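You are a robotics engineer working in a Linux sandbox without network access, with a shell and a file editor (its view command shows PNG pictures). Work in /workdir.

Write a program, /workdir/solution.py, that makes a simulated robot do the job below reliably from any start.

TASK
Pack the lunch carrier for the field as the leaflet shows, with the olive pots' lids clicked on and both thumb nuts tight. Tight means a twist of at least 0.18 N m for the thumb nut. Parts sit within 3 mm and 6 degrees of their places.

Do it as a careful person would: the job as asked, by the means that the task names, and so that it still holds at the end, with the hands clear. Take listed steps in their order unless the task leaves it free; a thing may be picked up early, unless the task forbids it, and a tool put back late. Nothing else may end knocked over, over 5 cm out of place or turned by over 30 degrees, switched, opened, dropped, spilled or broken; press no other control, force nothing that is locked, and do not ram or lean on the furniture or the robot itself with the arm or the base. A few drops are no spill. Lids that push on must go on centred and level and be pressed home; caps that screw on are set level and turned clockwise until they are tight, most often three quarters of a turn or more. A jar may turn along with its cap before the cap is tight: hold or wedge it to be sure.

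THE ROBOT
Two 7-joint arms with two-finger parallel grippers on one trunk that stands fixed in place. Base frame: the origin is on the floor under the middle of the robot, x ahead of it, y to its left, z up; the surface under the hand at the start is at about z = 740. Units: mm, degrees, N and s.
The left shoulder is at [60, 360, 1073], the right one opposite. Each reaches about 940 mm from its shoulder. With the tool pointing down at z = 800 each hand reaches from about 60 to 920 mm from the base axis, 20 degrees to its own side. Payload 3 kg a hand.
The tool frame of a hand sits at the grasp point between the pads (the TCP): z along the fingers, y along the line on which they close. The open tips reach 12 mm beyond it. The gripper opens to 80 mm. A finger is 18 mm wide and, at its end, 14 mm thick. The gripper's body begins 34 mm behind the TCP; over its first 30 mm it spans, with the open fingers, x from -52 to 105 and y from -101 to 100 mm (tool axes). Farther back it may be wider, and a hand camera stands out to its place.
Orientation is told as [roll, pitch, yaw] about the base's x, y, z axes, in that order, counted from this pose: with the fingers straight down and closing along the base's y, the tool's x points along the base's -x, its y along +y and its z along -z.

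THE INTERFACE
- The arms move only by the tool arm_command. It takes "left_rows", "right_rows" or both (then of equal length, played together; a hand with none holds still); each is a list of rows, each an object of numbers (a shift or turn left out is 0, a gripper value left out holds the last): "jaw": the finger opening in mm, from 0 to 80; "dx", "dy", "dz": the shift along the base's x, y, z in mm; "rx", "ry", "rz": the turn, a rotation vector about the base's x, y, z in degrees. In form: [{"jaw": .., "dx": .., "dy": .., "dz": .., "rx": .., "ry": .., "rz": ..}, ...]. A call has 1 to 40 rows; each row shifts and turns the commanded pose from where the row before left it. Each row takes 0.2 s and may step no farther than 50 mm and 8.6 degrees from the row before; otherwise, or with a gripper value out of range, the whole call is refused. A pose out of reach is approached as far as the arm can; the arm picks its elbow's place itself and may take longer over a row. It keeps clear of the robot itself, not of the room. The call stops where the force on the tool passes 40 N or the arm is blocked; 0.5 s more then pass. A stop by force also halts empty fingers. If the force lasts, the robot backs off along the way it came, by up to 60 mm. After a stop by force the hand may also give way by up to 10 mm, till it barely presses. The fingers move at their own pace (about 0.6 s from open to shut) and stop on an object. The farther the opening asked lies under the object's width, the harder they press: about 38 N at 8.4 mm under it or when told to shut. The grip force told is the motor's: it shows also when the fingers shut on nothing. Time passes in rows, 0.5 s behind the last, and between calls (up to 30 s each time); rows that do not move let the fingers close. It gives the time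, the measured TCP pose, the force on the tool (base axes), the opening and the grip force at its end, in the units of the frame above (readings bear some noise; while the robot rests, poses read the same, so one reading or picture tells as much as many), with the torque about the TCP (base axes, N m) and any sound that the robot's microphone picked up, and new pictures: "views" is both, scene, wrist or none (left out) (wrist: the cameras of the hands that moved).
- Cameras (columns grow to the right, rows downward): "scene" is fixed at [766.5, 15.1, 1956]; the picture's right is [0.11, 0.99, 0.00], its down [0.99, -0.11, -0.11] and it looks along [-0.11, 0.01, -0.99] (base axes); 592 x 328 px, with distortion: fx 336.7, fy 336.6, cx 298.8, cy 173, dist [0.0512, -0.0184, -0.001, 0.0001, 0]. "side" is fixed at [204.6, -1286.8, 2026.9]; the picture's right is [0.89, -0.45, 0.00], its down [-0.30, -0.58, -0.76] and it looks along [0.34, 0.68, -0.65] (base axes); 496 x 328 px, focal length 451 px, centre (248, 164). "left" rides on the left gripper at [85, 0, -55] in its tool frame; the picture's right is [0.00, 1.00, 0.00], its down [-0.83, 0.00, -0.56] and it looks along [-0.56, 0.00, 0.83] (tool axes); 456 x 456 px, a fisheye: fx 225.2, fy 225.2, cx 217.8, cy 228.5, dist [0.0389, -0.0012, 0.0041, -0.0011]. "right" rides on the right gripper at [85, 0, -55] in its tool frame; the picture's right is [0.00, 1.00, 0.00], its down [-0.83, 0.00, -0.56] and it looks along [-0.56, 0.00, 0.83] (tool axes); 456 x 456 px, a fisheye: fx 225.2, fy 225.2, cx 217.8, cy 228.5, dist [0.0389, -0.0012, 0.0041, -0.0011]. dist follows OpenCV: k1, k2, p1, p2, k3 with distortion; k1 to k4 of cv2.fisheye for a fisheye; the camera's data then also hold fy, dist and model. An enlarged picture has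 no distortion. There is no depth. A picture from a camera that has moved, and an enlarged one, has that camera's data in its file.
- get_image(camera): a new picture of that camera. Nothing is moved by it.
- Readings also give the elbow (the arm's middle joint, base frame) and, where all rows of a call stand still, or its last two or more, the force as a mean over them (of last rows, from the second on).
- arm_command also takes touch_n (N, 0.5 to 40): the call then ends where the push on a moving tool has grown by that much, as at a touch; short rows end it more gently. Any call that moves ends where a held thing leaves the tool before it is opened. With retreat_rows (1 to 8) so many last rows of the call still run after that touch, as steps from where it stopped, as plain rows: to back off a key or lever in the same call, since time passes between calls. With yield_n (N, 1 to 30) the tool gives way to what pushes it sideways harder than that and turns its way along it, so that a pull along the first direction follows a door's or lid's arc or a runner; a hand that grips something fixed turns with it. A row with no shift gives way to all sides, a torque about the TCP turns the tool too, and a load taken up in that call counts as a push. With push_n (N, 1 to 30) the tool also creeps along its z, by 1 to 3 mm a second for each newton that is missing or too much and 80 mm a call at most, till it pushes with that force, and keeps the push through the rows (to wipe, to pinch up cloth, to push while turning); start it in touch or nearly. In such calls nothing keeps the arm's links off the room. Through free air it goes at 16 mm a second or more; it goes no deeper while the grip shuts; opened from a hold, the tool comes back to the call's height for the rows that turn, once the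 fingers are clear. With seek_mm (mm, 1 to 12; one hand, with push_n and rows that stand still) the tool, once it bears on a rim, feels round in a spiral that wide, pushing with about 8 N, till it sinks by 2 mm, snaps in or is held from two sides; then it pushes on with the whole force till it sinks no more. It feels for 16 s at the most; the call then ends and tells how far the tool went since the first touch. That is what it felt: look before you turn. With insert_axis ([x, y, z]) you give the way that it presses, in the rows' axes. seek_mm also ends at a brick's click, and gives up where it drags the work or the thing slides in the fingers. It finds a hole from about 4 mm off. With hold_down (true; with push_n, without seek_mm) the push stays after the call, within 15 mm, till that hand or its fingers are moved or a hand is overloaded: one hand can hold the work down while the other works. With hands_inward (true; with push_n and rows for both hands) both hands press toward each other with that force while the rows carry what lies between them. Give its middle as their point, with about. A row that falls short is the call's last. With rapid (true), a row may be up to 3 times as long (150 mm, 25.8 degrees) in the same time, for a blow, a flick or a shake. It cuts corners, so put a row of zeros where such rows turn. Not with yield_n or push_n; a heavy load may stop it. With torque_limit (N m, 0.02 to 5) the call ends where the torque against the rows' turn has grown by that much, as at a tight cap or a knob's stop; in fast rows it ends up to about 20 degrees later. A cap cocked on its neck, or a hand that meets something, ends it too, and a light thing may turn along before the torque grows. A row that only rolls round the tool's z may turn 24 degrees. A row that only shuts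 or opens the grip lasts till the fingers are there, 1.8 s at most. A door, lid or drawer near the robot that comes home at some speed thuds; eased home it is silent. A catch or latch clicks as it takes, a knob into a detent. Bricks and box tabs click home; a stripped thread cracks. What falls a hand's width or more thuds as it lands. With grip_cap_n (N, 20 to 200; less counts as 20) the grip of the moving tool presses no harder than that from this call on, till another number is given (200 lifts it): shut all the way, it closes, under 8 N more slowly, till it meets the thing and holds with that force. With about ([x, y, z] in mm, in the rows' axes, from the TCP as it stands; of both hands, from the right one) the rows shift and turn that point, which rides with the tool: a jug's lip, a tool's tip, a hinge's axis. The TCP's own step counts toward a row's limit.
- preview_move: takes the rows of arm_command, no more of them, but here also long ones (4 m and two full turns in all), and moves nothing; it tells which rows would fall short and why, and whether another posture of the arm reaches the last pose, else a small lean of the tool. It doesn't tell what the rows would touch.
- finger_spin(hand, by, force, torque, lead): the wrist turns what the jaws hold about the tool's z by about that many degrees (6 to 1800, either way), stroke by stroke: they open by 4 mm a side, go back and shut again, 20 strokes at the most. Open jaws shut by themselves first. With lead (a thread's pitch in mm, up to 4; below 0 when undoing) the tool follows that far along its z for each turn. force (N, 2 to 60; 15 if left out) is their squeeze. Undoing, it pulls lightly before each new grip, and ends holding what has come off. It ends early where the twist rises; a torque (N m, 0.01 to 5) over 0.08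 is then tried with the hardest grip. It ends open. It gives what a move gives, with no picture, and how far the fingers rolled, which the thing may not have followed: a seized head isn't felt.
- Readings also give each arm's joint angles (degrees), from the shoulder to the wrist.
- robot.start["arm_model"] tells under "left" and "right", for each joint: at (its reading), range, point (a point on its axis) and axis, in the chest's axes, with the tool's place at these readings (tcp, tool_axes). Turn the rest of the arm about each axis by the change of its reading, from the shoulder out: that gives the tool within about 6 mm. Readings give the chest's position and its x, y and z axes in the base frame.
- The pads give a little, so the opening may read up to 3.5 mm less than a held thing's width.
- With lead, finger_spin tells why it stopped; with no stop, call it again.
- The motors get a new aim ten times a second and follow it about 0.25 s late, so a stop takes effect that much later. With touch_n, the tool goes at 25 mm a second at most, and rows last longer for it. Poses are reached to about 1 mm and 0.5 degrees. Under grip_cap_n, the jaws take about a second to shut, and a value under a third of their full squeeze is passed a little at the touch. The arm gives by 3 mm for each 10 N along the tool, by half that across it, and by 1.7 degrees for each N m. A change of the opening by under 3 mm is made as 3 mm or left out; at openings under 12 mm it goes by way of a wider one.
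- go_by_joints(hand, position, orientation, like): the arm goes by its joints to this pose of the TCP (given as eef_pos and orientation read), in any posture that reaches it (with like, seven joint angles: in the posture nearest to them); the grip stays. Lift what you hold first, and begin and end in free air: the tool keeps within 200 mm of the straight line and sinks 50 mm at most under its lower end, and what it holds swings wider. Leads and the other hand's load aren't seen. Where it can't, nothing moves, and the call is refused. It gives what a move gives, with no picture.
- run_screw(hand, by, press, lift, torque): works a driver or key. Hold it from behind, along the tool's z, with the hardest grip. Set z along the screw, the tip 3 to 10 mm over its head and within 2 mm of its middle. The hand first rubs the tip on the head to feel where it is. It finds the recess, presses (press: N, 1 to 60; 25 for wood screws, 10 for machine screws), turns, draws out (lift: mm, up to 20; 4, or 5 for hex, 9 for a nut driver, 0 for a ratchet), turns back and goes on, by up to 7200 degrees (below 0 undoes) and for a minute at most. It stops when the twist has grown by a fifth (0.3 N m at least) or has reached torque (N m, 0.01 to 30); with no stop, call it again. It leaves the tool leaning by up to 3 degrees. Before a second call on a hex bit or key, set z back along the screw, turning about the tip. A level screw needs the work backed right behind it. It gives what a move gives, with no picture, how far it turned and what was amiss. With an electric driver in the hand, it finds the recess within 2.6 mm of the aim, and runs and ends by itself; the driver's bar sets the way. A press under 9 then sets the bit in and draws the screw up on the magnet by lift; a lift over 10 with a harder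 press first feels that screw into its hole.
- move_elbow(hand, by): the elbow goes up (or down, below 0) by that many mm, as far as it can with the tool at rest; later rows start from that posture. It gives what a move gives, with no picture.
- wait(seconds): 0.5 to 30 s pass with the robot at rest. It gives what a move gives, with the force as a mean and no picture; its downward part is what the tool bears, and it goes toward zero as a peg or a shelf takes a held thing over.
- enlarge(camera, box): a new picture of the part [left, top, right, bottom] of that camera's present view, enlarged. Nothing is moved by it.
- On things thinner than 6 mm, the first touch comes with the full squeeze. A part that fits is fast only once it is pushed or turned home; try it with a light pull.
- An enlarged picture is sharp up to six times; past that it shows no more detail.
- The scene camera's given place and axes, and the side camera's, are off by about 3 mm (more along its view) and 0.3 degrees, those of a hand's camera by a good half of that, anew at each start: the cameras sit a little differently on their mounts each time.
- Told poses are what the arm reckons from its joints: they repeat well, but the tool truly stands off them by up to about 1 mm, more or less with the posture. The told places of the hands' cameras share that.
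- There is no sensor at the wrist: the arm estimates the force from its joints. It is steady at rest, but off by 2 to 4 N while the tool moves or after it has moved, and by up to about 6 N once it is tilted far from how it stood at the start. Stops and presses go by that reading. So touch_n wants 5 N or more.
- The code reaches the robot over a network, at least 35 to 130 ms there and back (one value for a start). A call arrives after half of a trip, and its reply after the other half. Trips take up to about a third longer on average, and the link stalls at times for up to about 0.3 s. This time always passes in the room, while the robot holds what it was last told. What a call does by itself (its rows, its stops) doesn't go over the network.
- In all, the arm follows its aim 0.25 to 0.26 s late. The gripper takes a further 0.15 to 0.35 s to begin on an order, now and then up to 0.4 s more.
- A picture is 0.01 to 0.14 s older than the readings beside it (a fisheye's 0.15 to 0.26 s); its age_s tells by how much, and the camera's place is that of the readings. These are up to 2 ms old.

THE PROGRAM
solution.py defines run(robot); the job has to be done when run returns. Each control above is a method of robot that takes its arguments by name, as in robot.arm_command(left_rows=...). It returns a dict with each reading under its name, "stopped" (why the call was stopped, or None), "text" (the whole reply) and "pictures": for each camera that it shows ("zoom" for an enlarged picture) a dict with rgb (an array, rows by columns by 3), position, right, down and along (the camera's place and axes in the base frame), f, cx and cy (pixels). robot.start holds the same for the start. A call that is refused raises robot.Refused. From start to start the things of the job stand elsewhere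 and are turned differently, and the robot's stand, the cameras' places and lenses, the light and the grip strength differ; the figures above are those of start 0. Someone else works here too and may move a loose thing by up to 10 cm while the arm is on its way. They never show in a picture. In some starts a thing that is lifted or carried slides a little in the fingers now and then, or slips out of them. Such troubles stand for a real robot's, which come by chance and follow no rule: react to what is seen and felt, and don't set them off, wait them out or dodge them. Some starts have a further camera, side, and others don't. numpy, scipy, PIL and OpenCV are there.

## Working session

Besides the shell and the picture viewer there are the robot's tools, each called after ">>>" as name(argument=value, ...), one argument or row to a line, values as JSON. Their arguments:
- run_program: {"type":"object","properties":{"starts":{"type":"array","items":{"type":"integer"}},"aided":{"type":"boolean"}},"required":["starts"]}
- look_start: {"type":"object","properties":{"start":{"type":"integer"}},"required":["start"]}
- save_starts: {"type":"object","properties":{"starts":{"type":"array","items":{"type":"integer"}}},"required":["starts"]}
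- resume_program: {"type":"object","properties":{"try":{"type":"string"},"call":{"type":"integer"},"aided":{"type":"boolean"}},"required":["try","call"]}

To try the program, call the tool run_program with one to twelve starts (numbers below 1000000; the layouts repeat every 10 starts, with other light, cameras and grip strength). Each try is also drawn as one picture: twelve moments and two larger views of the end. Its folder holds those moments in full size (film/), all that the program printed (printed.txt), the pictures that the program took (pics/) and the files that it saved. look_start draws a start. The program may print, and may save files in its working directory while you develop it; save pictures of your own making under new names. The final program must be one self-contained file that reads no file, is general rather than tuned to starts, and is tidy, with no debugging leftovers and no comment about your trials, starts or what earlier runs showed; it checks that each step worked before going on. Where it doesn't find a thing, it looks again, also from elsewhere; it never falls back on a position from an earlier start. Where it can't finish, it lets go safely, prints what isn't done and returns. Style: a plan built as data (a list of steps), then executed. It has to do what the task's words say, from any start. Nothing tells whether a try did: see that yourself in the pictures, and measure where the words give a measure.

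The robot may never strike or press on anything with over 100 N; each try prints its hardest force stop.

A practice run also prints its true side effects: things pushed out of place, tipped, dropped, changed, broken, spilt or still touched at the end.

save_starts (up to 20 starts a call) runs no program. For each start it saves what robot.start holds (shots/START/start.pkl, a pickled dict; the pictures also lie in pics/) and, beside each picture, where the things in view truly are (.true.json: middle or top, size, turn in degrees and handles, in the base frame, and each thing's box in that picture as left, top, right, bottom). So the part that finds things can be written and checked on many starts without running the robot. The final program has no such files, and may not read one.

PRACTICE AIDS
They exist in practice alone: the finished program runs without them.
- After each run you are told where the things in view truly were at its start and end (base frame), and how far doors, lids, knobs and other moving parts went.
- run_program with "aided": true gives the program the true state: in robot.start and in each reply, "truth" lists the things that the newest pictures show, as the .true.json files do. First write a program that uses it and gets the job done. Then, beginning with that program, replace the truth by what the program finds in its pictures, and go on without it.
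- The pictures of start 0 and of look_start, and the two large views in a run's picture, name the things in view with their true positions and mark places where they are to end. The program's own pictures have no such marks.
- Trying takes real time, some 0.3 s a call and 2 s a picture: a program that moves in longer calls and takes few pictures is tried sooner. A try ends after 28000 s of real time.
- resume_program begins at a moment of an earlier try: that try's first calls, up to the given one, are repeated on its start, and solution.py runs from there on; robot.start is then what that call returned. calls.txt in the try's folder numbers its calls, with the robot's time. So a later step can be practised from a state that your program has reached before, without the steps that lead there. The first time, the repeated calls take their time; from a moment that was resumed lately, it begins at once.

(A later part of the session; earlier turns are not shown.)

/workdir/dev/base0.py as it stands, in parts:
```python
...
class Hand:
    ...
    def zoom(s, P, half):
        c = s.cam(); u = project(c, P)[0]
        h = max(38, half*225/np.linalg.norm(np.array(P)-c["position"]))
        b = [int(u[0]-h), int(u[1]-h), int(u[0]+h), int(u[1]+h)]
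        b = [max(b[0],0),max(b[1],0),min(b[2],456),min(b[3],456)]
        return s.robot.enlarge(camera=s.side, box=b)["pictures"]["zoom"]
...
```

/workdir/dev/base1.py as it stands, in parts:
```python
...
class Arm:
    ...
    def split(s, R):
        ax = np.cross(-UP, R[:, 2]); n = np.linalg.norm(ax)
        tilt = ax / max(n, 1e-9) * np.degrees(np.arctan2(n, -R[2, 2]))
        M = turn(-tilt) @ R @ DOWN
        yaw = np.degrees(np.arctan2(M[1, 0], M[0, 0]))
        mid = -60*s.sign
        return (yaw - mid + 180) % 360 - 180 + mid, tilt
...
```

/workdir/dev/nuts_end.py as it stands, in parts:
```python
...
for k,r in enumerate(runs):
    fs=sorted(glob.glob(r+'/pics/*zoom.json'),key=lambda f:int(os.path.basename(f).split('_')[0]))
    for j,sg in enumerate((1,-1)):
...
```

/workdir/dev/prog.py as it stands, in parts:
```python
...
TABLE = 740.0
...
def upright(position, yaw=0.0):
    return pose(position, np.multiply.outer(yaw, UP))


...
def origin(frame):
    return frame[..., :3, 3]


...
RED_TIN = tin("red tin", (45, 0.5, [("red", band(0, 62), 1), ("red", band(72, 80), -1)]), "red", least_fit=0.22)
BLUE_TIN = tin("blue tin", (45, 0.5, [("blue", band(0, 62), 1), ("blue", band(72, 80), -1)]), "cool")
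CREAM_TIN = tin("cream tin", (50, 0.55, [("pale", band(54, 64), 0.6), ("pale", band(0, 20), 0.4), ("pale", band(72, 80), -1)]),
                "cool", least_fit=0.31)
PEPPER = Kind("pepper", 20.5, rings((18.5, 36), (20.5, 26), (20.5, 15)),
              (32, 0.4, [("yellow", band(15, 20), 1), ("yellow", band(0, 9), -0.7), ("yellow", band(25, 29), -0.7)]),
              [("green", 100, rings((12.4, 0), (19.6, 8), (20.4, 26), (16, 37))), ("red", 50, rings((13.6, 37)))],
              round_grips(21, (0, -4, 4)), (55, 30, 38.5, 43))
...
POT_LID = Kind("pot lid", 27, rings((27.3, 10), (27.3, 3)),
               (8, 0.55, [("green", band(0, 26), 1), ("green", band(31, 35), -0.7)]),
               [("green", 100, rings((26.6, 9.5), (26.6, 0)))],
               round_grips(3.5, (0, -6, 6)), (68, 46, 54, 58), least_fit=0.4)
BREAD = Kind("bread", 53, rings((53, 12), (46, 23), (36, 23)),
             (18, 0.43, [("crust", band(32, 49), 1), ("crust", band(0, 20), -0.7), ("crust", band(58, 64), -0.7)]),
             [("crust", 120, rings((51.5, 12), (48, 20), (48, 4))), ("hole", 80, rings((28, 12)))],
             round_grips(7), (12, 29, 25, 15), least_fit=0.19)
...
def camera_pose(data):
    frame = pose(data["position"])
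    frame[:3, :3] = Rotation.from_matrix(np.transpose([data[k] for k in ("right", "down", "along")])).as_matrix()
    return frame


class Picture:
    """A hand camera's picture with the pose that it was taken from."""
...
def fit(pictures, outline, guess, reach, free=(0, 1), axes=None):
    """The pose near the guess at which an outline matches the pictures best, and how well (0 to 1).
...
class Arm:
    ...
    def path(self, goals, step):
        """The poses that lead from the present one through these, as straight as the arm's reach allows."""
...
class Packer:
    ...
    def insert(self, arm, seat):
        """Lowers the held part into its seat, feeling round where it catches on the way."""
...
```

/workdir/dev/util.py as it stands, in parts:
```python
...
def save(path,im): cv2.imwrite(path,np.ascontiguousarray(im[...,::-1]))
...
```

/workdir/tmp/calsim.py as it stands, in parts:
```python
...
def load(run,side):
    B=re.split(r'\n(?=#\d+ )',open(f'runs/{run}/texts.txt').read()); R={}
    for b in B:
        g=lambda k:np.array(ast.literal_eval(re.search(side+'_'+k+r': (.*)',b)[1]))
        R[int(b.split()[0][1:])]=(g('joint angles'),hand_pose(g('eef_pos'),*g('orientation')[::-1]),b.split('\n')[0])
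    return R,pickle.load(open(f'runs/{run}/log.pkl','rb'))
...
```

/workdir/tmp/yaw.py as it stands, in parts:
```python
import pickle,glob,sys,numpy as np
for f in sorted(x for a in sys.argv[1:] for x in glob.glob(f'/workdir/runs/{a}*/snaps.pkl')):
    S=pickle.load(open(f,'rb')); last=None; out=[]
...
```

View /workdir/tmp/nuts_end.png

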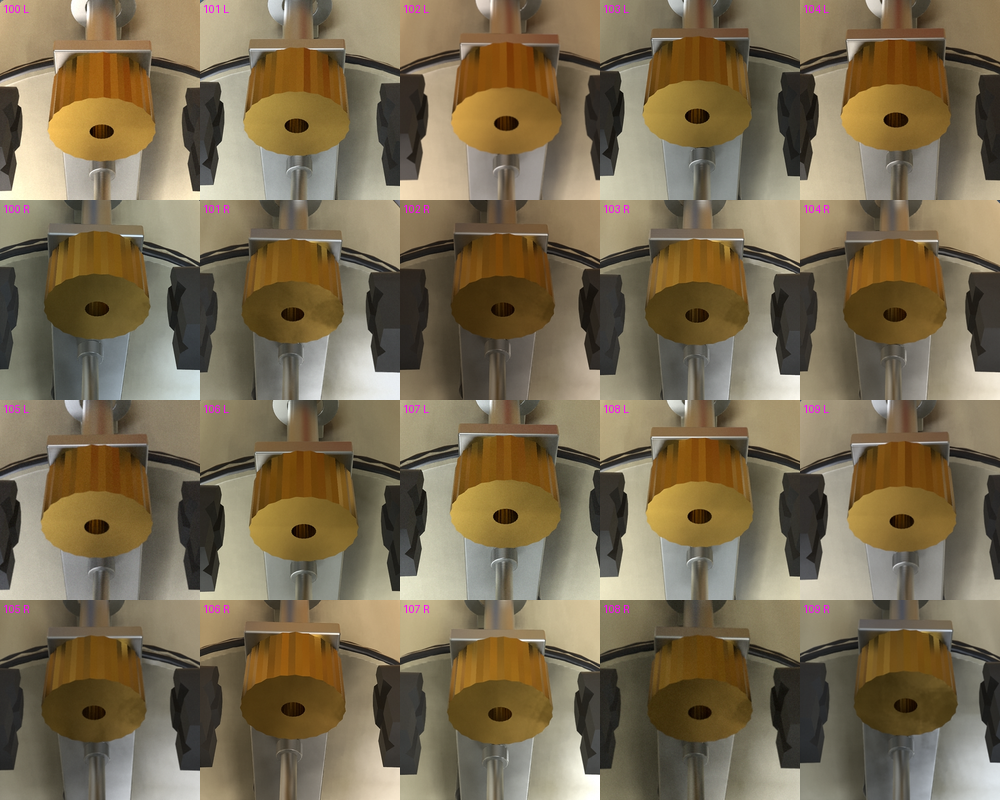

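>>> run_program(
  starts=[2110,3111,4112,5113,6114,7115,8116,9117,10118,11119,12124,13125],
)

```text
start 2110: the program ran to its end; ended at 1920 s after 794 calls; force stops 0; side effects: none; picture: runs/058_start2110/film.png
truly, at the start (base frame, mm): carrier frame middle [810.0, 20.0, 835.0], turned -90.0 degrees; red lunch tin middle [911.0, 245.0, 767.0], turned -75.0 degrees; stuffed pepper middle [596.0, 341.0, 759.0], turned -81.0 degrees; stuffed pepper middle [594.0, 273.0, 759.0], turned -66.0 degrees; stuffed pepper middle [615.0, 200.0, 759.0], turned -50.0 degrees; stuffed pepper middle [697.0, 73.0, 759.0], turned -11.0 degrees; blue lunch tin middle [819.0, -183.0, 767.0], turned -94.0 degrees; olive pot middle [623.0, -159.0, 754.0], turned -91.0 degrees; olive pot middle [705.0, -142.0, 754.0], turned -98.0 degrees; cream lunch tin middle [784.0, 453.0, 767.0], turned 1.0 degrees; sesame bread ring middle [639.0, -29.0, 752.0], turned -78.0 degrees; carrier lid middle [821.0, -373.0, 751.0], turned -99.0 degrees; carrier handle middle [741.0, 219.0, 761.0], turned -64.0 degrees; olive pot lid middle [605.0, -294.0, 745.0], turned -93.0 degrees; olive pot lid middle [688.0, -289.0, 745.0], turned -112.0 degrees; thumb nut middle [607.0, -391.0, 746.0], turned -78.0 degrees
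truly, at the end (base frame, mm): carrier frame middle [780.0, 3.0, 835.0], turned -91.0 degrees; red lunch tin middle [780.0, 4.0, 772.0], turned -91.0 degrees; stuffed pepper middle [754.0, 31.0, 771.0], turned -107.0 degrees; stuffed pepper middle [754.0, -21.0, 771.0], turned -87.0 degrees; stuffed pepper middle [807.0, 29.0, 771.0], turned -61.0 degrees; stuffed pepper middle [806.0, -23.0, 771.0], turned -12.0 degrees; blue lunch tin middle [781.0, 4.0, 822.0], turned -92.0 degrees; cream lunch tin middle [781.0, 3.0, 872.0], turned -91.0 degrees; carrier lid middle [782.0, 2.0, 906.0], turned -60.0 degrees; carrier handle middle [780.0, 4.0, 938.0], turned -91.0 degrees; olive pot lid middle [779.0, -26.0, 828.0], turned -80.0 degrees; olive pot lid middle [781.0, 33.0, 828.0], turned -73.0 degrees; thumb nut middle [778.0, -75.0, 928.0], turned -63.0 degrees; thumb nut middle [782.0, 82.0, 928.0], turned -63.0 degrees

start 3111: the program ran to its end; ended at 1984 s after 809 calls; force stops 0; side effects: none; picture: runs/058_start3111/film.png
truly, at the start (base frame, mm): carrier frame middle [792.0, 19.0, 835.0], turned -90.0 degrees; red lunch tin middle [891.0, 228.0, 767.0], turned -90.0 degrees; stuffed pepper middle [709.0, 301.0, 759.0], turned -55.0 degrees; stuffed pepper middle [635.0, 285.0, 759.0], turned -104.0 degrees; stuffed pepper middle [582.0, 211.0, 759.0], turned -40.0 degrees; stuffed pepper middle [634.0, 97.0, 759.0], turned -32.0 degrees; blue lunch tin middle [819.0, -190.0, 767.0], turned -90.0 degrees; olive pot middle [635.0, -177.0, 754.0], turned -87.0 degrees; olive pot middle [704.0, -181.0, 754.0], turned -94.0 degrees; cream lunch tin middle [806.0, 446.0, 767.0], turned 20.0 degrees; sesame bread ring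 middle [646.0, -71.0, 752.0], turned -86.0 degrees; carrier lid middle [854.0, -396.0, 751.0], turned -79.0 degrees; carrier handle middle [700.0, 140.0, 761.0], turned -90.0 degrees; olive pot lid middle [611.0, -271.0, 745.0], turned -55.0 degrees; olive pot lid middle [703.0, -259.0, 745.0], turned -94.0 degrees; thumb nut middle [607.0, -344.0, 746.0], turned -110.0 degrees
truly, at the end (base frame, mm): carrier frame middle [776.0, 2.0, 835.0], turned -88.0 degrees; red lunch tin middle [776.0, 1.0, 772.0], turned -88.0 degrees; stuffed pepper middle [753.0, -25.0, 771.0], turned -93.0 degrees; stuffed pepper middle [749.0, 27.0, 771.0], turned -122.0 degrees; stuffed pepper middle [802.0, 28.0, 771.0], turned -48.0 degrees; stuffed pepper middle [804.0, -24.0, 771.0], turned -34.0 degrees; blue lunch tin middle [777.0, 2.0, 822.0], turned -88.0 degrees; olive pot middle [777.0, -29.0, 816.0], turned -81.0 degrees; olive pot middle [777.0, 34.0, 816.0], turned -51.0 degrees; cream lunch tin middle [778.0, 2.0, 872.0], turned -88.0 degrees; sesame bread ring middle [777.0, 3.0, 864.0], turned -109.0 degrees; carrier lid middle [777.0, 1.0, 906.0], turned -37.0 degrees; carrier handle middle [776.0, 1.0, 938.0], turned -88.0 degrees; olive pot lid middle [777.0, -29.0, 828.0], turned -38.0 degrees; olive pot lid middle [777.0, 34.0, 828.0], turned -72.0 degrees; thumb nut middle [779.0, -77.0, 928.0], turned -104.0 degrees

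start 4112: the program ran to its end; ended at 2021 s after 852 calls; force stops 0; side effects: none; picture: runs/058_start4112/film.png
truly, at the start (base frame, mm): carrier frame middle [810.0, 20.0, 835.0], turned -90.0 degrees; red lunch tin middle [852.0, 233.0, 767.0], turned -81.0 degrees; stuffed pepper middle [609.0, 353.0, 759.0], turned -105.0 degrees; stuffed pepper middle [620.0, 273.0, 759.0], turned -85.0 degrees; stuffed pepper middle [611.0, 205.0, 759.0], turned -53.0 degrees; stuffed pepper middle [591.0, 97.0, 759.0], turned -62.0 degrees; blue lunch tin middle [821.0, -187.0, 767.0], turned -95.0 degrees; olive pot middle [598.0, -140.0, 754.0], turned -92.0 degrees; olive pot middle [667.0, -187.0, 754.0], turned -102.0 degrees; cream lunch tin middle [800.0, 452.0, 767.0], turned 24.0 degrees; sesame bread ring middle [618.0, -17.0, 752.0], turned -77.0 degrees; carrier lid middle [832.0, -388.0, 751.0], turned -102.0 degrees; carrier handle middle [710.0, 165.0, 761.0], turned -95.0 degrees; olive pot lid middle [585.0, -273.0, 745.0], turned -94.0 degrees; olive pot lid middle [667.0, -280.0, 745.0], turned -76.0 degrees; thumb nut middle [614.0, -369.0, 746.0], turned -107.0 degrees
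truly, at the end (base frame, mm): carrier frame middle [778.0, 5.0, 835.0], turned -88.0 degrees; red lunch tin middle [778.0, 6.0, 772.0], turned -89.0 degrees; stuffed pepper middle [751.0, 32.0, 771.0], turned -129.0 degrees; stuffed pepper middle [753.0, -21.0, 771.0], turned -108.0 degrees; stuffed pepper middle [803.0, 32.0, 771.0], turned -62.0 degrees; stuffed pepper middle [805.0, -20.0, 771.0], turned -66.0 degrees; blue lunch tin middle [779.0, 6.0, 822.0], turned -88.0 degrees; olive pot middle [780.0, -26.0, 816.0], turned -91.0 degrees; olive pot middle [779.0, 37.0, 816.0], turned -91.0 degrees; cream lunch tin middle [778.0, 6.0, 872.0], turned -89.0 degrees; sesame bread ring middle [777.0, 6.0, 864.0], turned -138.0 degrees; carrier lid middle [778.0, 6.0, 906.0], turned -60.0 degrees; carrier handle middle [778.0, 5.0, 938.0], turned -88.0 degrees; olive pot lid middle [779.0, 37.0, 828.0], turned -74.0 degrees; thumb nut middle [781.0, -74.0, 928.0], turned -105.0 degrees; thumb nut middle [776.0, 84.0, 928.0], turned -38.0 degrees

start 5113: the program ran to its end; ended at 1917 s after 812 calls; force stops 0; side effects: none; picture: runs/058_start5113/film.png
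truly, at the start (base frame, mm): carrier frame middle [810.0, 20.0, 835.0], turned -90.0 degrees; red lunch tin middle [816.0, 222.0, 767.0], turned -88.0 degrees; stuffed pepper middle [666.0, 391.0, 759.0], turned -69.0 degrees; stuffed pepper middle [604.0, 282.0, 759.0], turned -31.0 degrees; stuffed pepper middle [696.0, 285.0, 759.0], turned -55.0 degrees; stuffed pepper middle [610.0, 135.0, 759.0], turned -61.0 degrees; blue lunch tin middle [819.0, -182.0, 767.0], turned -88.0 degrees; olive pot middle [620.0, -208.0, 754.0], turned -96.0 degrees; olive pot middle [697.0, -189.0, 754.0], turned -96.0 degrees; cream lunch tin middle [815.0, 455.0, 767.0], turned 8.0 degrees; sesame bread ring middle [658.0, -61.0, 752.0], turned -60.0 degrees; carrier lid middle [838.0, -392.0, 751.0], turned -87.0 degrees; carrier handle middle [683.0, 135.0, 761.0], turned -95.0 degrees; olive pot lid middle [603.0, -310.0, 745.0], turned -98.0 degrees; olive pot lid middle [684.0, -292.0, 745.0], turned -83.0 degrees; thumb nut middle [637.0, -426.0, 746.0], turned -122.0 degrees
truly, at the end (base frame, mm): carrier frame middle [780.0, 2.0, 835.0], turned -89.0 degrees; red lunch tin middle [780.0, 2.0, 772.0], turned -88.0 degrees; stuffed pepper middle [753.0, 28.0, 771.0], turned -97.0 degrees; stuffed pepper middle [755.0, -25.0, 771.0], turned -54.0 degrees; stuffed pepper middle [805.0, 30.0, 771.0], turned -73.0 degrees; stuffed pepper middle [807.0, -22.0, 771.0], turned -69.0 degrees; blue lunch tin middle [780.0, 2.0, 822.0], turned -89.0 degrees; olive pot middle [781.0, -29.0, 816.0], turned -90.0 degrees; olive pot middle [780.0, 33.0, 816.0], turned -85.0 degrees; cream lunch tin middle [780.0, 2.0, 872.0], turned -89.0 degrees; sesame bread ring middle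 [781.0, 2.0, 864.0], turned -74.0 degrees; carrier lid middle [780.0, 2.0, 906.0], turned -46.0 degrees; carrier handle middle [780.0, 2.0, 938.0], turned -88.0 degrees; olive pot lid middle [781.0, -29.0, 828.0], turned -84.0 degrees; olive pot lid middle [780.0, 33.0, 828.0], turned -46.0 degrees; thumb nut middle [781.0, -77.0, 928.0], turned -99.0 degrees

start 6114: the program ran to its end; ended at 1942 s after 810 calls; force stops 0; side effects: none; picture: runs/058_start6114/film.png
truly, at the start (base frame, mm): carrier frame middle [811.0, 20.0, 835.0], turned -92.0 degrees; red lunch tin middle [803.0, 230.0, 767.0], turned -89.0 degrees; stuffed pepper middle [644.0, 360.0, 759.0], turned -63.0 degrees; stuffed pepper middle [606.0, 291.0, 759.0], turned -78.0 degrees; stuffed pepper middle [624.0, 222.0, 759.0], turned -23.0 degrees; stuffed pepper middle [606.0, 144.0, 759.0], turned -30.0 degrees; blue lunch tin middle [819.0, -191.0, 767.0], turned -88.0 degrees; olive pot middle [601.0, -173.0, 754.0], turned -62.0 degrees; olive pot middle [700.0, -204.0, 754.0], turned -83.0 degrees; cream lunch tin middle [797.0, 435.0, 767.0], turned -16.0 degrees; sesame bread ring middle [654.0, -45.0, 752.0], turned -117.0 degrees; carrier lid middle [819.0, -373.0, 751.0], turned -88.0 degrees; carrier handle middle [687.0, 176.0, 761.0], turned -93.0 degrees; olive pot lid middle [592.0, -314.0, 745.0], turned -94.0 degrees; olive pot lid middle [703.0, -291.0, 745.0], turned -93.0 degrees; thumb nut middle [715.0, -421.0, 746.0], turned -88.0 degrees
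truly, at the end (base frame, mm): carrier frame middle [778.0, 4.0, 835.0], turned -89.0 degrees; red lunch tin middle [777.0, 4.0, 772.0], turned -89.0 degrees; stuffed pepper middle [752.0, 28.0, 771.0], turned -108.0 degrees; stuffed pepper middle [753.0, -23.0, 771.0], turned -102.0 degrees; stuffed pepper middle [803.0, 30.0, 771.0], turned -31.0 degrees; stuffed pepper middle [805.0, -21.0, 771.0], turned -35.0 degrees; blue lunch tin middle [778.0, 4.0, 822.0], turned -88.0 degrees; olive pot middle [778.0, -27.0, 816.0], turned -56.0 degrees; olive pot middle [778.0, 34.0, 816.0], turned -67.0 degrees; cream lunch tin middle [778.0, 4.0, 872.0], turned -89.0 degrees; sesame bread ring middle [778.0, 5.0, 864.0], turned -90.0 degrees; carrier lid middle [778.0, 4.0, 906.0], turned -46.0 degrees; carrier handle middle [778.0, 4.0, 938.0], turned -89.0 degrees; olive pot lid middle [778.0, -27.0, 828.0], turned -71.0 degrees; olive pot lid middle [778.0, 34.0, 828.0], turned -71.0 degrees; thumb nut middle [780.0, -75.0, 928.0], turned -70.0 degrees
put near left pepper: the pepper has been moved

start 7115: the program ran to its end; ended at 2021 s after 865 calls; force stops 0; side effects: none; picture: runs/058_start7115/film.png
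truly, at the start (base frame, mm): carrier frame middle [810.0, 20.0, 835.0], turned -90.0 degrees; red lunch tin middle [846.0, 258.0, 767.0], turned -85.0 degrees; stuffed pepper middle [630.0, 368.0, 759.0], turned -96.0 degrees; stuffed pepper middle [600.0, 299.0, 759.0], turned -102.0 degrees; stuffed pepper middle [692.0, 299.0, 759.0], turned -72.0 degrees; stuffed pepper middle [630.0, 137.0, 759.0], turned -48.0 degrees; blue lunch tin middle [848.0, -185.0, 767.0], turned -88.0 degrees; olive pot middle [631.0, -198.0, 754.0], turned -91.0 degrees; olive pot middle [732.0, -204.0, 754.0], turned -107.0 degrees; cream lunch tin middle [789.0, 454.0, 767.0], turned 10.0 degrees; sesame bread ring middle [660.0, -50.0, 752.0], turned -105.0 degrees; carrier lid middle [802.0, -393.0, 751.0], turned -89.0 degrees; carrier handle middle [700.0, 131.0, 761.0], turned -81.0 degrees; olive pot lid middle [599.0, -290.0, 745.0], turned -99.0 degrees; olive pot lid middle [688.0, -298.0, 745.0], turned -89.0 degrees; thumb nut middle [635.0, -412.0, 746.0], turned -109.0 degrees
truly, at the end (base frame, mm): carrier frame middle [779.0, 1.0, 835.0], turned -91.0 degrees; red lunch tin middle [779.0, 1.0, 772.0], turned -91.0 degrees; stuffed pepper middle [753.0, 27.0, 771.0], turned -127.0 degrees; stuffed pepper middle [752.0, -24.0, 771.0], turned -127.0 degrees; stuffed pepper middle [806.0, 27.0, 771.0], turned -92.0 degrees; stuffed pepper middle [804.0, -25.0, 771.0], turned -54.0 degrees; blue lunch tin middle [779.0, 0.0, 822.0], turned -91.0 degrees; olive pot middle [779.0, -31.0, 816.0], turned -88.0 degrees; olive pot middle [779.0, 31.0, 816.0], turned -92.0 degrees; cream lunch tin middle [780.0, 1.0, 872.0], turned -91.0 degrees; sesame bread ring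 middle [779.0, 1.0, 864.0], turned -126.0 degrees; carrier lid middle [780.0, 1.0, 906.0], turned -50.0 degrees; carrier handle middle [780.0, 1.0, 938.0], turned -91.0 degrees; olive pot lid middle [779.0, -31.0, 828.0], turned -86.0 degrees; olive pot lid middle [779.0, 31.0, 828.0], turned -64.0 degrees; thumb nut middle [778.0, -78.0, 928.0], turned -98.0 degrees

start 8116: the program ran to its end; ended at 1952 s after 822 calls; force stops 0; side effects: none; picture: runs/058_start8116/film.png
truly, at the start (base frame, mm): carrier frame middle [810.0, 20.0, 835.0], turned -90.0 degrees; red lunch tin middle [823.0, 232.0, 767.0], turned -88.0 degrees; stuffed pepper middle [689.0, 281.0, 759.0], turned -82.0 degrees; stuffed pepper middle [598.0, 270.0, 759.0], turned -71.0 degrees; stuffed pepper middle [592.0, 199.0, 759.0], turned -43.0 degrees; stuffed pepper middle [601.0, 98.0, 759.0], turned -9.0 degrees; blue lunch tin middle [851.0, -192.0, 767.0], turned -89.0 degrees; olive pot middle [604.0, -209.0, 754.0], turned -86.0 degrees; olive pot middle [700.0, -206.0, 754.0], turned -87.0 degrees; cream lunch tin middle [859.0, 417.0, 767.0], turned 3.0 degrees; sesame bread ring middle [634.0, -65.0, 752.0], turned -72.0 degrees; carrier lid middle [824.0, -415.0, 751.0], turned -99.0 degrees; carrier handle middle [699.0, 127.0, 761.0], turned -78.0 degrees; olive pot lid middle [615.0, -280.0, 745.0], turned -90.0 degrees; olive pot lid middle [704.0, -290.0, 745.0], turned -83.0 degrees; thumb nut middle [696.0, -414.0, 746.0], turned -97.0 degrees
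truly, at the end (base frame, mm): carrier frame middle [781.0, 5.0, 835.0], turned -91.0 degrees; red lunch tin middle [781.0, 5.0, 772.0], turned -90.0 degrees; stuffed pepper middle [754.0, -20.0, 771.0], turned -108.0 degrees; stuffed pepper middle [755.0, 32.0, 771.0], turned -86.0 degrees; stuffed pepper middle [807.0, 32.0, 771.0], turned -53.0 degrees; stuffed pepper middle [806.0, -20.0, 771.0], turned -15.0 degrees; blue lunch tin middle [781.0, 6.0, 822.0], turned -90.0 degrees; olive pot middle [782.0, -26.0, 816.0], turned -81.0 degrees; olive pot middle [781.0, 36.0, 816.0], turned -72.0 degrees; cream lunch tin middle [783.0, 5.0, 872.0], turned -91.0 degrees; sesame bread ring middle [782.0, 6.0, 864.0], turned -105.0 degrees; carrier lid middle [783.0, 5.0, 906.0], turned -60.0 degrees; carrier handle middle [782.0, 6.0, 938.0], turned -91.0 degrees; olive pot lid middle [782.0, -26.0, 828.0], turned -75.0 degrees; olive pot lid middle [781.0, 36.0, 828.0], turned -62.0 degrees; thumb nut middle [781.0, -74.0, 928.0], turned -76.0 degrees

start 9117: the program ran to its end; ended at 1954 s after 788 calls; force stops 0; side effects: none; picture: runs/058_start9117/film.png
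truly, at the start (base frame, mm): carrier frame middle [810.0, 20.0, 835.0], turned -90.0 degrees; red lunch tin middle [826.0, 219.0, 767.0], turned -89.0 degrees; stuffed pepper middle [625.0, 384.0, 759.0], turned -108.0 degrees; stuffed pepper middle [616.0, 295.0, 759.0], turned -65.0 degrees; stuffed pepper middle [632.0, 211.0, 759.0], turned -38.0 degrees; stuffed pepper middle [588.0, 98.0, 759.0], turned -7.0 degrees; blue lunch tin middle [830.0, -180.0, 767.0], turned -90.0 degrees; olive pot middle [626.0, -202.0, 754.0], turned -94.0 degrees; olive pot middle [700.0, -191.0, 754.0], turned -84.0 degrees; cream lunch tin middle [836.0, 402.0, 767.0], turned -6.0 degrees; sesame bread ring middle [617.0, -82.0, 752.0], turned -108.0 degrees; carrier lid middle [819.0, -391.0, 751.0], turned -98.0 degrees; carrier handle middle [700.0, 151.0, 761.0], turned -89.0 degrees; olive pot lid middle [620.0, -291.0, 745.0], turned -92.0 degrees; olive pot lid middle [700.0, -280.0, 745.0], turned -90.0 degrees; thumb nut middle [654.0, -414.0, 746.0], turned -87.0 degrees
truly, at the end (base frame, mm): carrier frame middle [778.0, 2.0, 835.0], turned -91.0 degrees; red lunch tin middle [777.0, 2.0, 772.0], turned -91.0 degrees; stuffed pepper middle [751.0, 28.0, 771.0], turned -138.0 degrees; stuffed pepper middle [751.0, -24.0, 771.0], turned -91.0 degrees; stuffed pepper middle [804.0, 28.0, 771.0], turned -49.0 degrees; stuffed pepper middle [802.0, -25.0, 771.0], turned -7.0 degrees; blue lunch tin middle [778.0, 2.0, 822.0], turned -91.0 degrees; olive pot middle [777.0, -29.0, 816.0], turned -90.0 degrees; olive pot middle [778.0, 33.0, 816.0], turned -46.0 degrees; cream lunch tin middle [778.0, 2.0, 872.0], turned -91.0 degrees; sesame bread ring middle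 [779.0, 3.0, 864.0], turned -108.0 degrees; carrier lid middle [778.0, 2.0, 906.0], turned -59.0 degrees; carrier handle middle [778.0, 3.0, 938.0], turned -91.0 degrees; olive pot lid middle [777.0, -29.0, 828.0], turned -78.0 degrees; olive pot lid middle [778.0, 33.0, 828.0], turned -51.0 degrees; thumb nut middle [776.0, -77.0, 928.0], turned -61.0 degrees
put cream tin: the cream tin has left the fingers
letting go: stopped in row 1 (left hand): the held thing left the tool; the commanded pose is now the measured one

start 10118: the program ran to its end; ended at 1889 s after 785 calls; force stops 0; side effects: none; picture: runs/058_start10118/film.png
truly, at the start (base frame, mm): carrier frame middle [810.0, 20.0, 835.0], turned -90.0 degrees; red lunch tin middle [850.0, 239.0, 767.0], turned -105.0 degrees; stuffed pepper middle [581.0, 349.0, 759.0], turned -68.0 degrees; stuffed pepper middle [685.0, 327.0, 759.0], turned -92.0 degrees; stuffed pepper middle [642.0, 201.0, 759.0], turned -18.0 degrees; stuffed pepper middle [656.0, 118.0, 759.0], turned -3.0 degrees; blue lunch tin middle [815.0, -180.0, 767.0], turned -90.0 degrees; olive pot middle [620.0, -189.0, 754.0], turned -116.0 degrees; olive pot middle [693.0, -177.0, 754.0], turned -92.0 degrees; cream lunch tin middle [854.0, 439.0, 767.0], turned -1.0 degrees; sesame bread ring middle [630.0, -59.0, 752.0], turned -105.0 degrees; carrier lid middle [812.0, -395.0, 751.0], turned -92.0 degrees; carrier handle middle [707.0, 122.0, 761.0], turned -91.0 degrees; olive pot lid middle [584.0, -268.0, 745.0], turned -89.0 degrees; olive pot lid middle [675.0, -272.0, 745.0], turned -81.0 degrees; thumb nut middle [604.0, -370.0, 746.0], turned -114.0 degrees
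truly, at the end (base frame, mm): carrier frame middle [776.0, 1.0, 835.0], turned -88.0 degrees; red lunch tin middle [775.0, 1.0, 772.0], turned -88.0 degrees; stuffed pepper middle [747.0, 27.0, 771.0], turned -92.0 degrees; stuffed pepper middle [750.0, -26.0, 771.0], turned -120.0 degrees; stuffed pepper middle [800.0, 28.0, 771.0], turned -26.0 degrees; stuffed pepper middle [802.0, -24.0, 771.0], turned -6.0 degrees; blue lunch tin middle [775.0, 2.0, 822.0], turned -88.0 degrees; olive pot middle [776.0, -30.0, 816.0], turned -109.0 degrees; olive pot middle [773.0, 32.0, 816.0], turned -65.0 degrees; cream lunch tin middle [776.0, 1.0, 872.0], turned -88.0 degrees; sesame bread ring middle [776.0, 1.0, 864.0], turned -114.0 degrees; carrier lid middle [777.0, 1.0, 906.0], turned -50.0 degrees; carrier handle middle [777.0, 2.0, 938.0], turned -88.0 degrees; olive pot lid middle [776.0, -30.0, 828.0], turned -78.0 degrees; olive pot lid middle [773.0, 32.0, 828.0], turned -58.0 degrees; thumb nut middle [774.0, 80.0, 928.0], turned -86.0 degrees

start 11119: the program ran to its end; ended at 2026 s after 852 calls; force stops 0; side effects: none; picture: runs/058_start11119/film.png
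truly, at the start (base frame, mm): carrier frame middle [824.0, 20.0, 835.0], turned -91.0 degrees; red lunch tin middle [830.0, 220.0, 767.0], turned -90.0 degrees; stuffed pepper middle [616.0, 360.0, 759.0], turned -78.0 degrees; stuffed pepper middle [586.0, 289.0, 759.0], turned -58.0 degrees; stuffed pepper middle [587.0, 206.0, 759.0], turned -29.0 degrees; stuffed pepper middle [592.0, 106.0, 759.0], turned -55.0 degrees; blue lunch tin middle [823.0, -191.0, 767.0], turned -92.0 degrees; olive pot middle [594.0, -184.0, 754.0], turned -66.0 degrees; olive pot middle [687.0, -193.0, 754.0], turned -96.0 degrees; cream lunch tin middle [847.0, 437.0, 767.0], turned 34.0 degrees; sesame bread ring middle [661.0, -37.0, 752.0], turned -75.0 degrees; carrier lid middle [842.0, -400.0, 751.0], turned -83.0 degrees; carrier handle middle [694.0, 163.0, 761.0], turned -77.0 degrees; olive pot lid middle [600.0, -293.0, 745.0], turned -57.0 degrees; olive pot lid middle [692.0, -267.0, 745.0], turned -93.0 degrees; thumb nut middle [645.0, -375.0, 746.0], turned -105.0 degrees
truly, at the end (base frame, mm): carrier frame middle [786.0, 7.0, 835.0], turned -94.0 degrees; red lunch tin middle [786.0, 7.0, 772.0], turned -94.0 degrees; stuffed pepper middle [759.0, -17.0, 771.0], turned -82.0 degrees; stuffed pepper middle [814.0, 31.0, 771.0], turned -42.0 degrees; stuffed pepper middle [810.0, -20.0, 771.0], turned -59.0 degrees; blue lunch tin middle [787.0, 6.0, 822.0], turned -94.0 degrees; olive pot middle [784.0, -25.0, 816.0], turned -66.0 degrees; olive pot middle [789.0, 38.0, 816.0], turned -84.0 degrees; cream lunch tin middle [787.0, 7.0, 872.0], turned -94.0 degrees; sesame bread ring middle [787.0, 7.0, 864.0], turned -94.0 degrees; carrier lid middle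 [788.0, 8.0, 906.0], turned -57.0 degrees; carrier handle middle [787.0, 6.0, 938.0], turned -94.0 degrees; olive pot lid middle [784.0, -25.0, 828.0], turned -40.0 degrees; olive pot lid middle [789.0, 38.0, 828.0], turned -77.0 degrees; thumb nut middle [781.0, -72.0, 928.0], turned -103.0 degrees; thumb nut middle [792.0, 85.0, 928.0], turned -64.0 degrees
put blue tin: the blue tin has been moved

start 12124: the program ran to its end; ended at 2061 s after 878 calls; force stops 0; side effects: none; picture: runs/058_start12124/film.png
truly, at the start (base frame, mm): carrier frame middle [811.0, 20.0, 835.0], turned -92.0 degrees; red lunch tin middle [803.0, 230.0, 767.0], turned -89.0 degrees; stuffed pepper middle [644.0, 360.0, 759.0], turned -63.0 degrees; stuffed pepper middle [606.0, 291.0, 759.0], turned -78.0 degrees; stuffed pepper middle [624.0, 222.0, 759.0], turned -23.0 degrees; stuffed pepper middle [606.0, 144.0, 759.0], turned -30.0 degrees; blue lunch tin middle [819.0, -191.0, 767.0], turned -88.0 degrees; olive pot middle [601.0, -173.0, 754.0], turned -62.0 degrees; olive pot middle [700.0, -204.0, 754.0], turned -83.0 degrees; cream lunch tin middle [797.0, 435.0, 767.0], turned -16.0 degrees; sesame bread ring middle [654.0, -45.0, 752.0], turned -117.0 degrees; carrier lid middle [819.0, -373.0, 751.0], turned -88.0 degrees; carrier handle middle [687.0, 176.0, 761.0], turned -93.0 degrees; olive pot lid middle [592.0, -314.0, 745.0], turned -94.0 degrees; olive pot lid middle [703.0, -291.0, 745.0], turned -93.0 degrees; thumb nut middle [715.0, -421.0, 746.0], turned -88.0 degrees
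truly, at the end (base frame, mm): carrier frame middle [777.0, 3.0, 835.0], turned -93.0 degrees; red lunch tin middle [777.0, 3.0, 772.0], turned -93.0 degrees; stuffed pepper middle [753.0, 30.0, 771.0], turned -91.0 degrees; stuffed pepper middle [750.0, -22.0, 771.0], turned -102.0 degrees; stuffed pepper middle [805.0, 29.0, 771.0], turned -35.0 degrees; stuffed pepper middle [801.0, -25.0, 771.0], turned -39.0 degrees; blue lunch tin middle [778.0, 3.0, 822.0], turned -93.0 degrees; olive pot middle [776.0, -29.0, 816.0], turned -60.0 degrees; olive pot middle [779.0, 35.0, 816.0], turned -71.0 degrees; cream lunch tin middle [778.0, 3.0, 872.0], turned -93.0 degrees; sesame bread ring middle [778.0, 2.0, 864.0], turned -113.0 degrees; carrier lid middle [779.0, 2.0, 906.0], turned -45.0 degrees; carrier handle middle [778.0, 3.0, 938.0], turned -93.0 degrees; olive pot lid middle [776.0, -29.0, 828.0], turned -77.0 degrees; olive pot lid middle [779.0, 35.0, 828.0], turned -63.0 degrees; thumb nut middle [773.0, -76.0, 928.0], turned -55.0 degrees
put red tin: the red tin has been moved
put left pot's lid: the pot lid has left the fingers
put left nut: the thumb nut has left the fingers

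start 13125: the program ran to its end; ended at 1979 s after 820 calls; force stops 0; side effects: none; picture: runs/058_start13125/film.png
truly, at the start (base frame, mm): carrier frame middle [810.0, 20.0, 835.0], turned -90.0 degrees; red lunch tin middle [846.0, 258.0, 767.0], turned -85.0 degrees; stuffed pepper middle [630.0, 368.0, 759.0], turned -96.0 degrees; stuffed pepper middle [600.0, 299.0, 759.0], turned -102.0 degrees; stuffed pepper middle [692.0, 299.0, 759.0], turned -72.0 degrees; stuffed pepper middle [630.0, 137.0, 759.0], turned -48.0 degrees; blue lunch tin middle [848.0, -185.0, 767.0], turned -88.0 degrees; olive pot middle [631.0, -198.0, 754.0], turned -91.0 degrees; olive pot middle [732.0, -204.0, 754.0], turned -107.0 degrees; cream lunch tin middle [789.0, 454.0, 767.0], turned 10.0 degrees; sesame bread ring middle [660.0, -50.0, 752.0], turned -105.0 degrees; carrier lid middle [802.0, -393.0, 751.0], turned -89.0 degrees; carrier handle middle [700.0, 131.0, 761.0], turned -81.0 degrees; olive pot lid middle [599.0, -290.0, 745.0], turned -99.0 degrees; olive pot lid middle [688.0, -298.0, 745.0], turned -89.0 degrees; thumb nut middle [635.0, -412.0, 746.0], turned -109.0 degrees
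truly, at the end (base frame, mm): carrier frame middle [777.0, 4.0, 835.0], turned -86.0 degrees; red lunch tin middle [777.0, 4.0, 772.0], turned -86.0 degrees; stuffed pepper middle [749.0, 29.0, 771.0], turned -127.0 degrees; stuffed pepper middle [753.0, -23.0, 771.0], turned -123.0 degrees; stuffed pepper middle [802.0, 32.0, 771.0], turned -93.0 degrees; stuffed pepper middle [805.0, -19.0, 771.0], turned -54.0 degrees; blue lunch tin middle [777.0, 4.0, 822.0], turned -86.0 degrees; olive pot middle [780.0, -28.0, 816.0], turned -83.0 degrees; olive pot middle [775.0, 35.0, 816.0], turned -87.0 degrees; cream lunch tin middle [778.0, 4.0, 872.0], turned -86.0 degrees; sesame bread ring middle [777.0, 4.0, 864.0], turned -111.0 degrees; carrier lid middle [778.0, 3.0, 906.0], turned -46.0 degrees; carrier handle middle [778.0, 4.0, 938.0], turned 94.0 degrees; olive pot lid middle [780.0, -28.0, 828.0], turned -81.0 degrees; olive pot lid middle [775.0, 35.0, 828.0], turned -65.0 degrees; thumb nut middle [782.0, -75.0, 928.0], turned -120.0 degrees
```

```bash
cd /workdir; cat > dev/poses.py <<'E'
import sys,glob,json,os
r=sys.argv[1]
fs=sorted(glob.glob(f'runs/{r}/pics/*.json'),key=lambda f:int(os.path.basename(f).split('_')[0]))
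for f in fs:
    d=json.load(open(f))
    if d['along'][2]<-0.5 and abs(d['position'][1])<45 and 715<d['position'][0]<800:
        print(os.path.basename(f)[:-5],d['position'],end='; ')
E
python3 dev/poses.py 058_start2110
```

```text
126_zoom [762.3, 1.1, 1018.9]; 164_zoom [761.7, 1.7, 1018.2]; 166_zoom [787.9, -23.4, 1014.7]; 168_zoom [761.6, 1.4, 1019.0]; 194_zoom [762.2, 0.9, 1019.3]; 196_zoom [787.0, 28.1, 1013.9]; 198_zoom [761.5, 1.2, 1019.5]; 227_zoom [762.1, 1.7, 1018.7]; 230_zoom [735.6, -25.1, 1015.0]; 232_zoom [761.4, 1.7, 1019.1]; 256_zoom [761.3, 1.4, 1019.2]; 258_zoom [735.0, 27.7, 1013.9]; 292_zoom [761.0, 1.8, 1070.3]; 294_zoom [761.6, 2.2, 1070.0]; 320_zoom [762.3, 2.4, 1070.1]; 322_zoom [760.8, 32.5, 1012.7]; 324_zoom [761.9, 1.9, 1069.6]; 353_zoom [761.5, 2.2, 1069.6]; 355_zoom [763.4, -30.2, 1013.7]; 357_zoom [760.3, 31.9, 1013.2]; 383_zoom [760.9, 31.8, 1012.6]; 399_zoom [762.0, -28.5, 1012.6]; 425_zoom [762.9, -29.0, 1012.8]; 442_zoom [761.5, 1.8, 1070.2]; 444_zoom [761.6, 34.0, 1012.7]; 446_zoom [763.1, 1.8, 1070.5]; 448_zoom [763.3, -29.0, 1013.2]; 481_zoom [762.1, 2.8, 1118.7]; 483_zoom [762.3, 1.3, 1119.3]; 503_zoom [779.0, 2.6, 1120.7]; 530_zoom [778.3, 2.6, 1120.5]; 532_zoom [778.4, 1.9, 1071.0]; 534_zoom [778.0, 2.0, 1120.0]; 561_zoom [778.1, 3.1, 1139.9]; 590_left [778.1, 1.8, 1073.4]; 
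```

```bash
cd /workdir; cat > dev/audit.py <<'E'
import sys,glob,json,os
sys.path.insert(0,'dev')
from prog import *
from PIL import Image,ImageDraw
YAW={100:-92,101:-89,102:-92,103:-89,104:-90,105:-87,106:-92,107:-91,108:-91,109:-88}
def load(f):
    d=json.load(open(f)); d['rgb']=np.array(Image.open(f[:-4]+'png').convert('RGB'))
    return Picture(d,camera_pose(d))
tiles=[]
for r in [r for a in sys.argv[1:] for r in sorted(glob.glob(f'runs/{a}*'))]:
    fs=sorted(glob.glob(r+'/pics/*zoom.json'),key=lambda f:int(os.path.basename(f).split('_')[0]))
    ds=[(f,json.load(open(f))['position']) for f in fs]
    out=r.split('start')[1].rjust(6)
    row=[]
    for tin,z,kind,seats,h in ((RED_TIN,5,PEPPER,[(26,26),(-26,26),(26,-26),(-26,-26)],7),(BLUE_TIN,55,POT_LID,[(0,31.5),(0,-31.5)],28),(CREAM_TIN,105,BREAD,[(0,0)],7)):
        c=[(f,p) for f,p in ds if abs(p[2]-(TABLE+z+54+90+130.6))<2.2 and abs(p[1])<18 and 745<p[0]<800]
        if tin is not CREAM_TIN:
            first=[f for f,p in ds if abs(p[2]-(TABLE+z+50+54+90+130.6))<2.2 and abs(p[1])<18 and 745<p[0]<800][0]
            c=[(f,p) for f,p in c if fs.index(f)<fs.index(first)]
        f,p=c[-1]; pic=load(f)
        T,s=fit([pic],tin.outline[:1],upright((p[0],p[1],TABLE+z),90),10)
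        P=[fit([pic],kind.outline,upright(origin(T)+[x,y,h]),7) for x,y in seats]
        rel=np.array([origin(q)[:2]-origin(T)[:2] for q,_ in P]); S=np.array(seats,float)
        a=np.arctan2((S[:,0]*rel[:,1]-S[:,1]*rel[:,0]).sum(),(S*rel).sum()+1e-9)
        e=rel-S@np.array([[np.cos(a),np.sin(a)],[-np.sin(a),np.cos(a)]])
        out+=f' | {kind.name[:6]} {np.degrees(a):4.1f} '+' '.join(f'{v:.1f}' for v in norm(e,axis=1))+f' s{min(q for _,q in P):.2f}'
        if kind is POT_LID: out+=' y '+' '.join(f'{v:.1f}' for v in rel[:,1])
        im=Image.fromarray(pic.data['rgb']).resize((220,220),Image.LANCZOS); ImageDraw.Draw(im).text((3,3),r.split('start')[1],fill=(255,0,255)); row.append(im)
    tiles.append(row); print(out)
M=Image.new('RGB',(220*len(tiles),660))
for i,row in enumerate(tiles):
    for j,im in enumerate(row): M.paste(im,(220*i,220*j))
M.save('tmp/audit.png')
E
python3 dev/audit.py 057 058; python3 dev/audit.py 057_start102 058_start2110 058_start4112 058_start11119 >/dev/null
```

```text
   100 | pepper  1.9 1.2 1.6 2.2 1.3 s0.68 | pot li  0.9 0.9 1.6 s0.76 y 31.2 -30.1 | bread  0.0 1.2 s0.38
   101 | pepper  3.4 0.6 1.4 0.8 1.0 s0.66 | pot li  4.4 0.2 0.7 s0.77 y 31.6 -32.1 | bread  0.0 1.8 s0.39
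   102 | pepper  1.9 0.8 1.2 1.0 1.5 s0.54 | pot li  3.5 0.8 0.3 s0.66 y 30.7 -31.2 | bread  0.0 1.0 s0.36
   103 | pepper  1.6 0.9 1.5 1.5 0.4 s0.72 | pot li  1.4 0.2 0.3 s0.75 y 31.4 -31.8 | bread  0.0 0.4 s0.34
   104 | pepper -0.9 0.6 1.5 0.9 1.4 s0.70 | pot li -2.0 1.2 1.6 s0.75 y 30.9 -30.4 | bread  0.0 1.6 s0.38
   105 | pepper  2.6 1.5 1.6 1.3 1.5 s0.53 | pot li  2.6 1.3 0.6 s0.66 y 30.3 -31.7 | bread  0.0 1.3 s0.34
   106 | pepper  2.1 0.7 0.6 0.4 0.5 s0.66 | pot li  2.1 1.1 0.8 s0.59 y 30.8 -31.6 | bread  0.0 1.4 s0.36
   107 | pepper  2.0 1.6 1.1 1.9 0.9 s0.67 | pot li  2.0 1.1 0.8 s0.73 y 30.8 -31.5 | bread  0.0 1.4 s0.37
   108 | pepper  2.1 0.6 0.8 0.5 0.5 s0.71 | pot li  2.4 0.6 0.3 s0.57 y 30.9 -31.2 | bread  0.0 1.8 s0.36
   109 | pepper  2.1 1.0 1.8 0.8 2.2 s0.64 | pot li  2.9 0.9 1.6 s0.80 y 32.3 -29.9 | bread  0.0 1.9 s0.36
 10118 | pepper  1.7 0.5 1.5 0.5 0.2 s0.72 | pot li  2.6 1.2 0.4 s0.65 y 30.3 -31.6 | bread  0.0 1.2 s0.34
 11119 | pepper  0.5 1.1 0.2 1.5 0.5 s0.60 | pot li  0.9 1.6 1.6 s0.42 y 31.7 -31.2 | bread  0.0 1.4 s0.34
 12124 | pepper -1.6 0.9 1.6 2.2 2.3 s0.61 | pot li -0.5 0.6 0.4 s0.65 y 30.9 -31.8 | bread  0.0 2.4 s0.34
 13125 | pepper  3.7 1.0 2.1 1.0 1.4 s0.56 | pot li  5.4 0.2 0.2 s0.45 y 31.2 -31.3 | bread  0.0 1.1 s0.35
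  2110 | pepper  1.1 0.6 0.3 0.4 1.5 s0.68 | pot li  0.2 2.6 1.6 s0.57 y 29.3 -30.7 | bread  0.0 1.9 s0.37
  3111 | pepper  2.1 1.3 0.9 0.9 0.8 s0.69 | pot li  1.2 0.5 0.4 s0.58 y 31.1 -31.1 | bread  0.0 1.8 s0.31
  4112 | pepper  2.0 1.7 1.7 1.6 1.7 s0.60 | pot li  1.9 0.9 0.6 s0.58 y 30.8 -31.5 | bread  0.0 0.5 s0.36
  5113 | pepper  3.2 1.1 2.0 1.3 1.6 s0.70 | pot li  2.0 1.0 1.9 s0.60 y 31.3 -29.8 | bread  0.0 1.3 s0.30
  6114 | pepper  1.5 1.5 2.3 1.2 1.7 s0.45 | pot li -1.6 1.9 0.5 s0.44 y 29.6 -31.3 | bread  0.0 0.9 s0.37
  7115 | pepper  0.3 0.2 1.2 1.2 1.2 s0.68 | pot li  1.0 1.4 0.5 s0.75 y 30.1 -31.1 | bread  0.0 1.4 s0.35
  8116 | pepper  0.9 0.9 0.5 1.5 1.1 s0.71 | pot li  2.6 1.3 0.5 s0.62 y 30.2 -31.0 | bread  0.0 1.0 s0.35
  9117 | pepper  0.7 1.0 2.4 2.0 1.7 s0.68 | pot li  1.3 1.5 0.8 s0.75 y 30.0 -30.7 | bread  0.0 2.7 s0.40
```

View /workdir/tmp/audit.png

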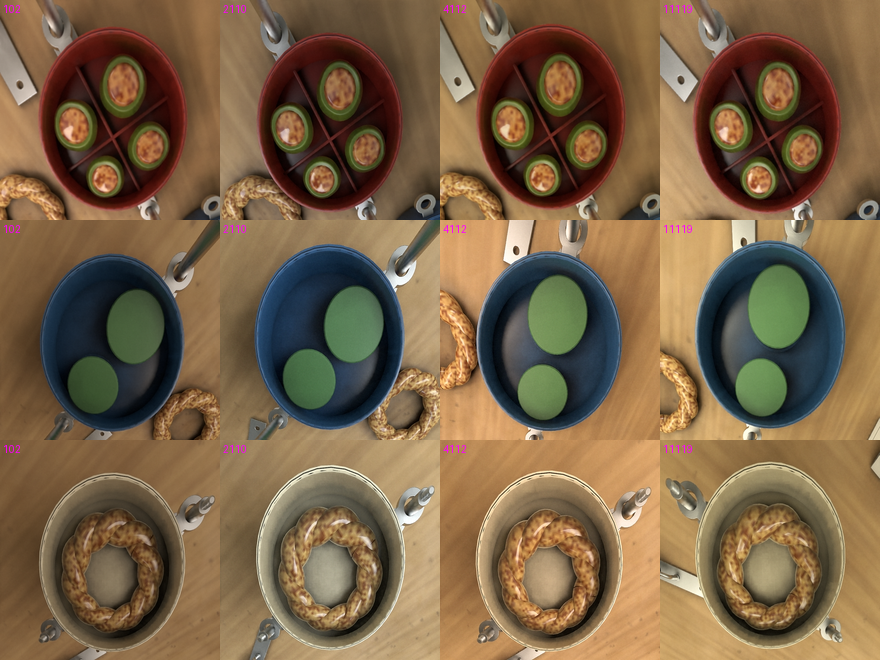

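```bash
cd /workdir; python3 - <<'E'
from PIL import Image
a=Image.open('start0/pics/000_scene.png').convert('RGB'); print(a.size)
a=a.resize((a.width*2,a.height*2),Image.LANCZOS); a.save('tmp/v.png')
E
ls start0 start0/pics
```

```text
(592, 328)
start0:
pics

start0/pics:
000_left.json
000_left.png
000_right.json
000_right.png
000_scene.json
000_scene.png
000_side.json
000_side.png
```

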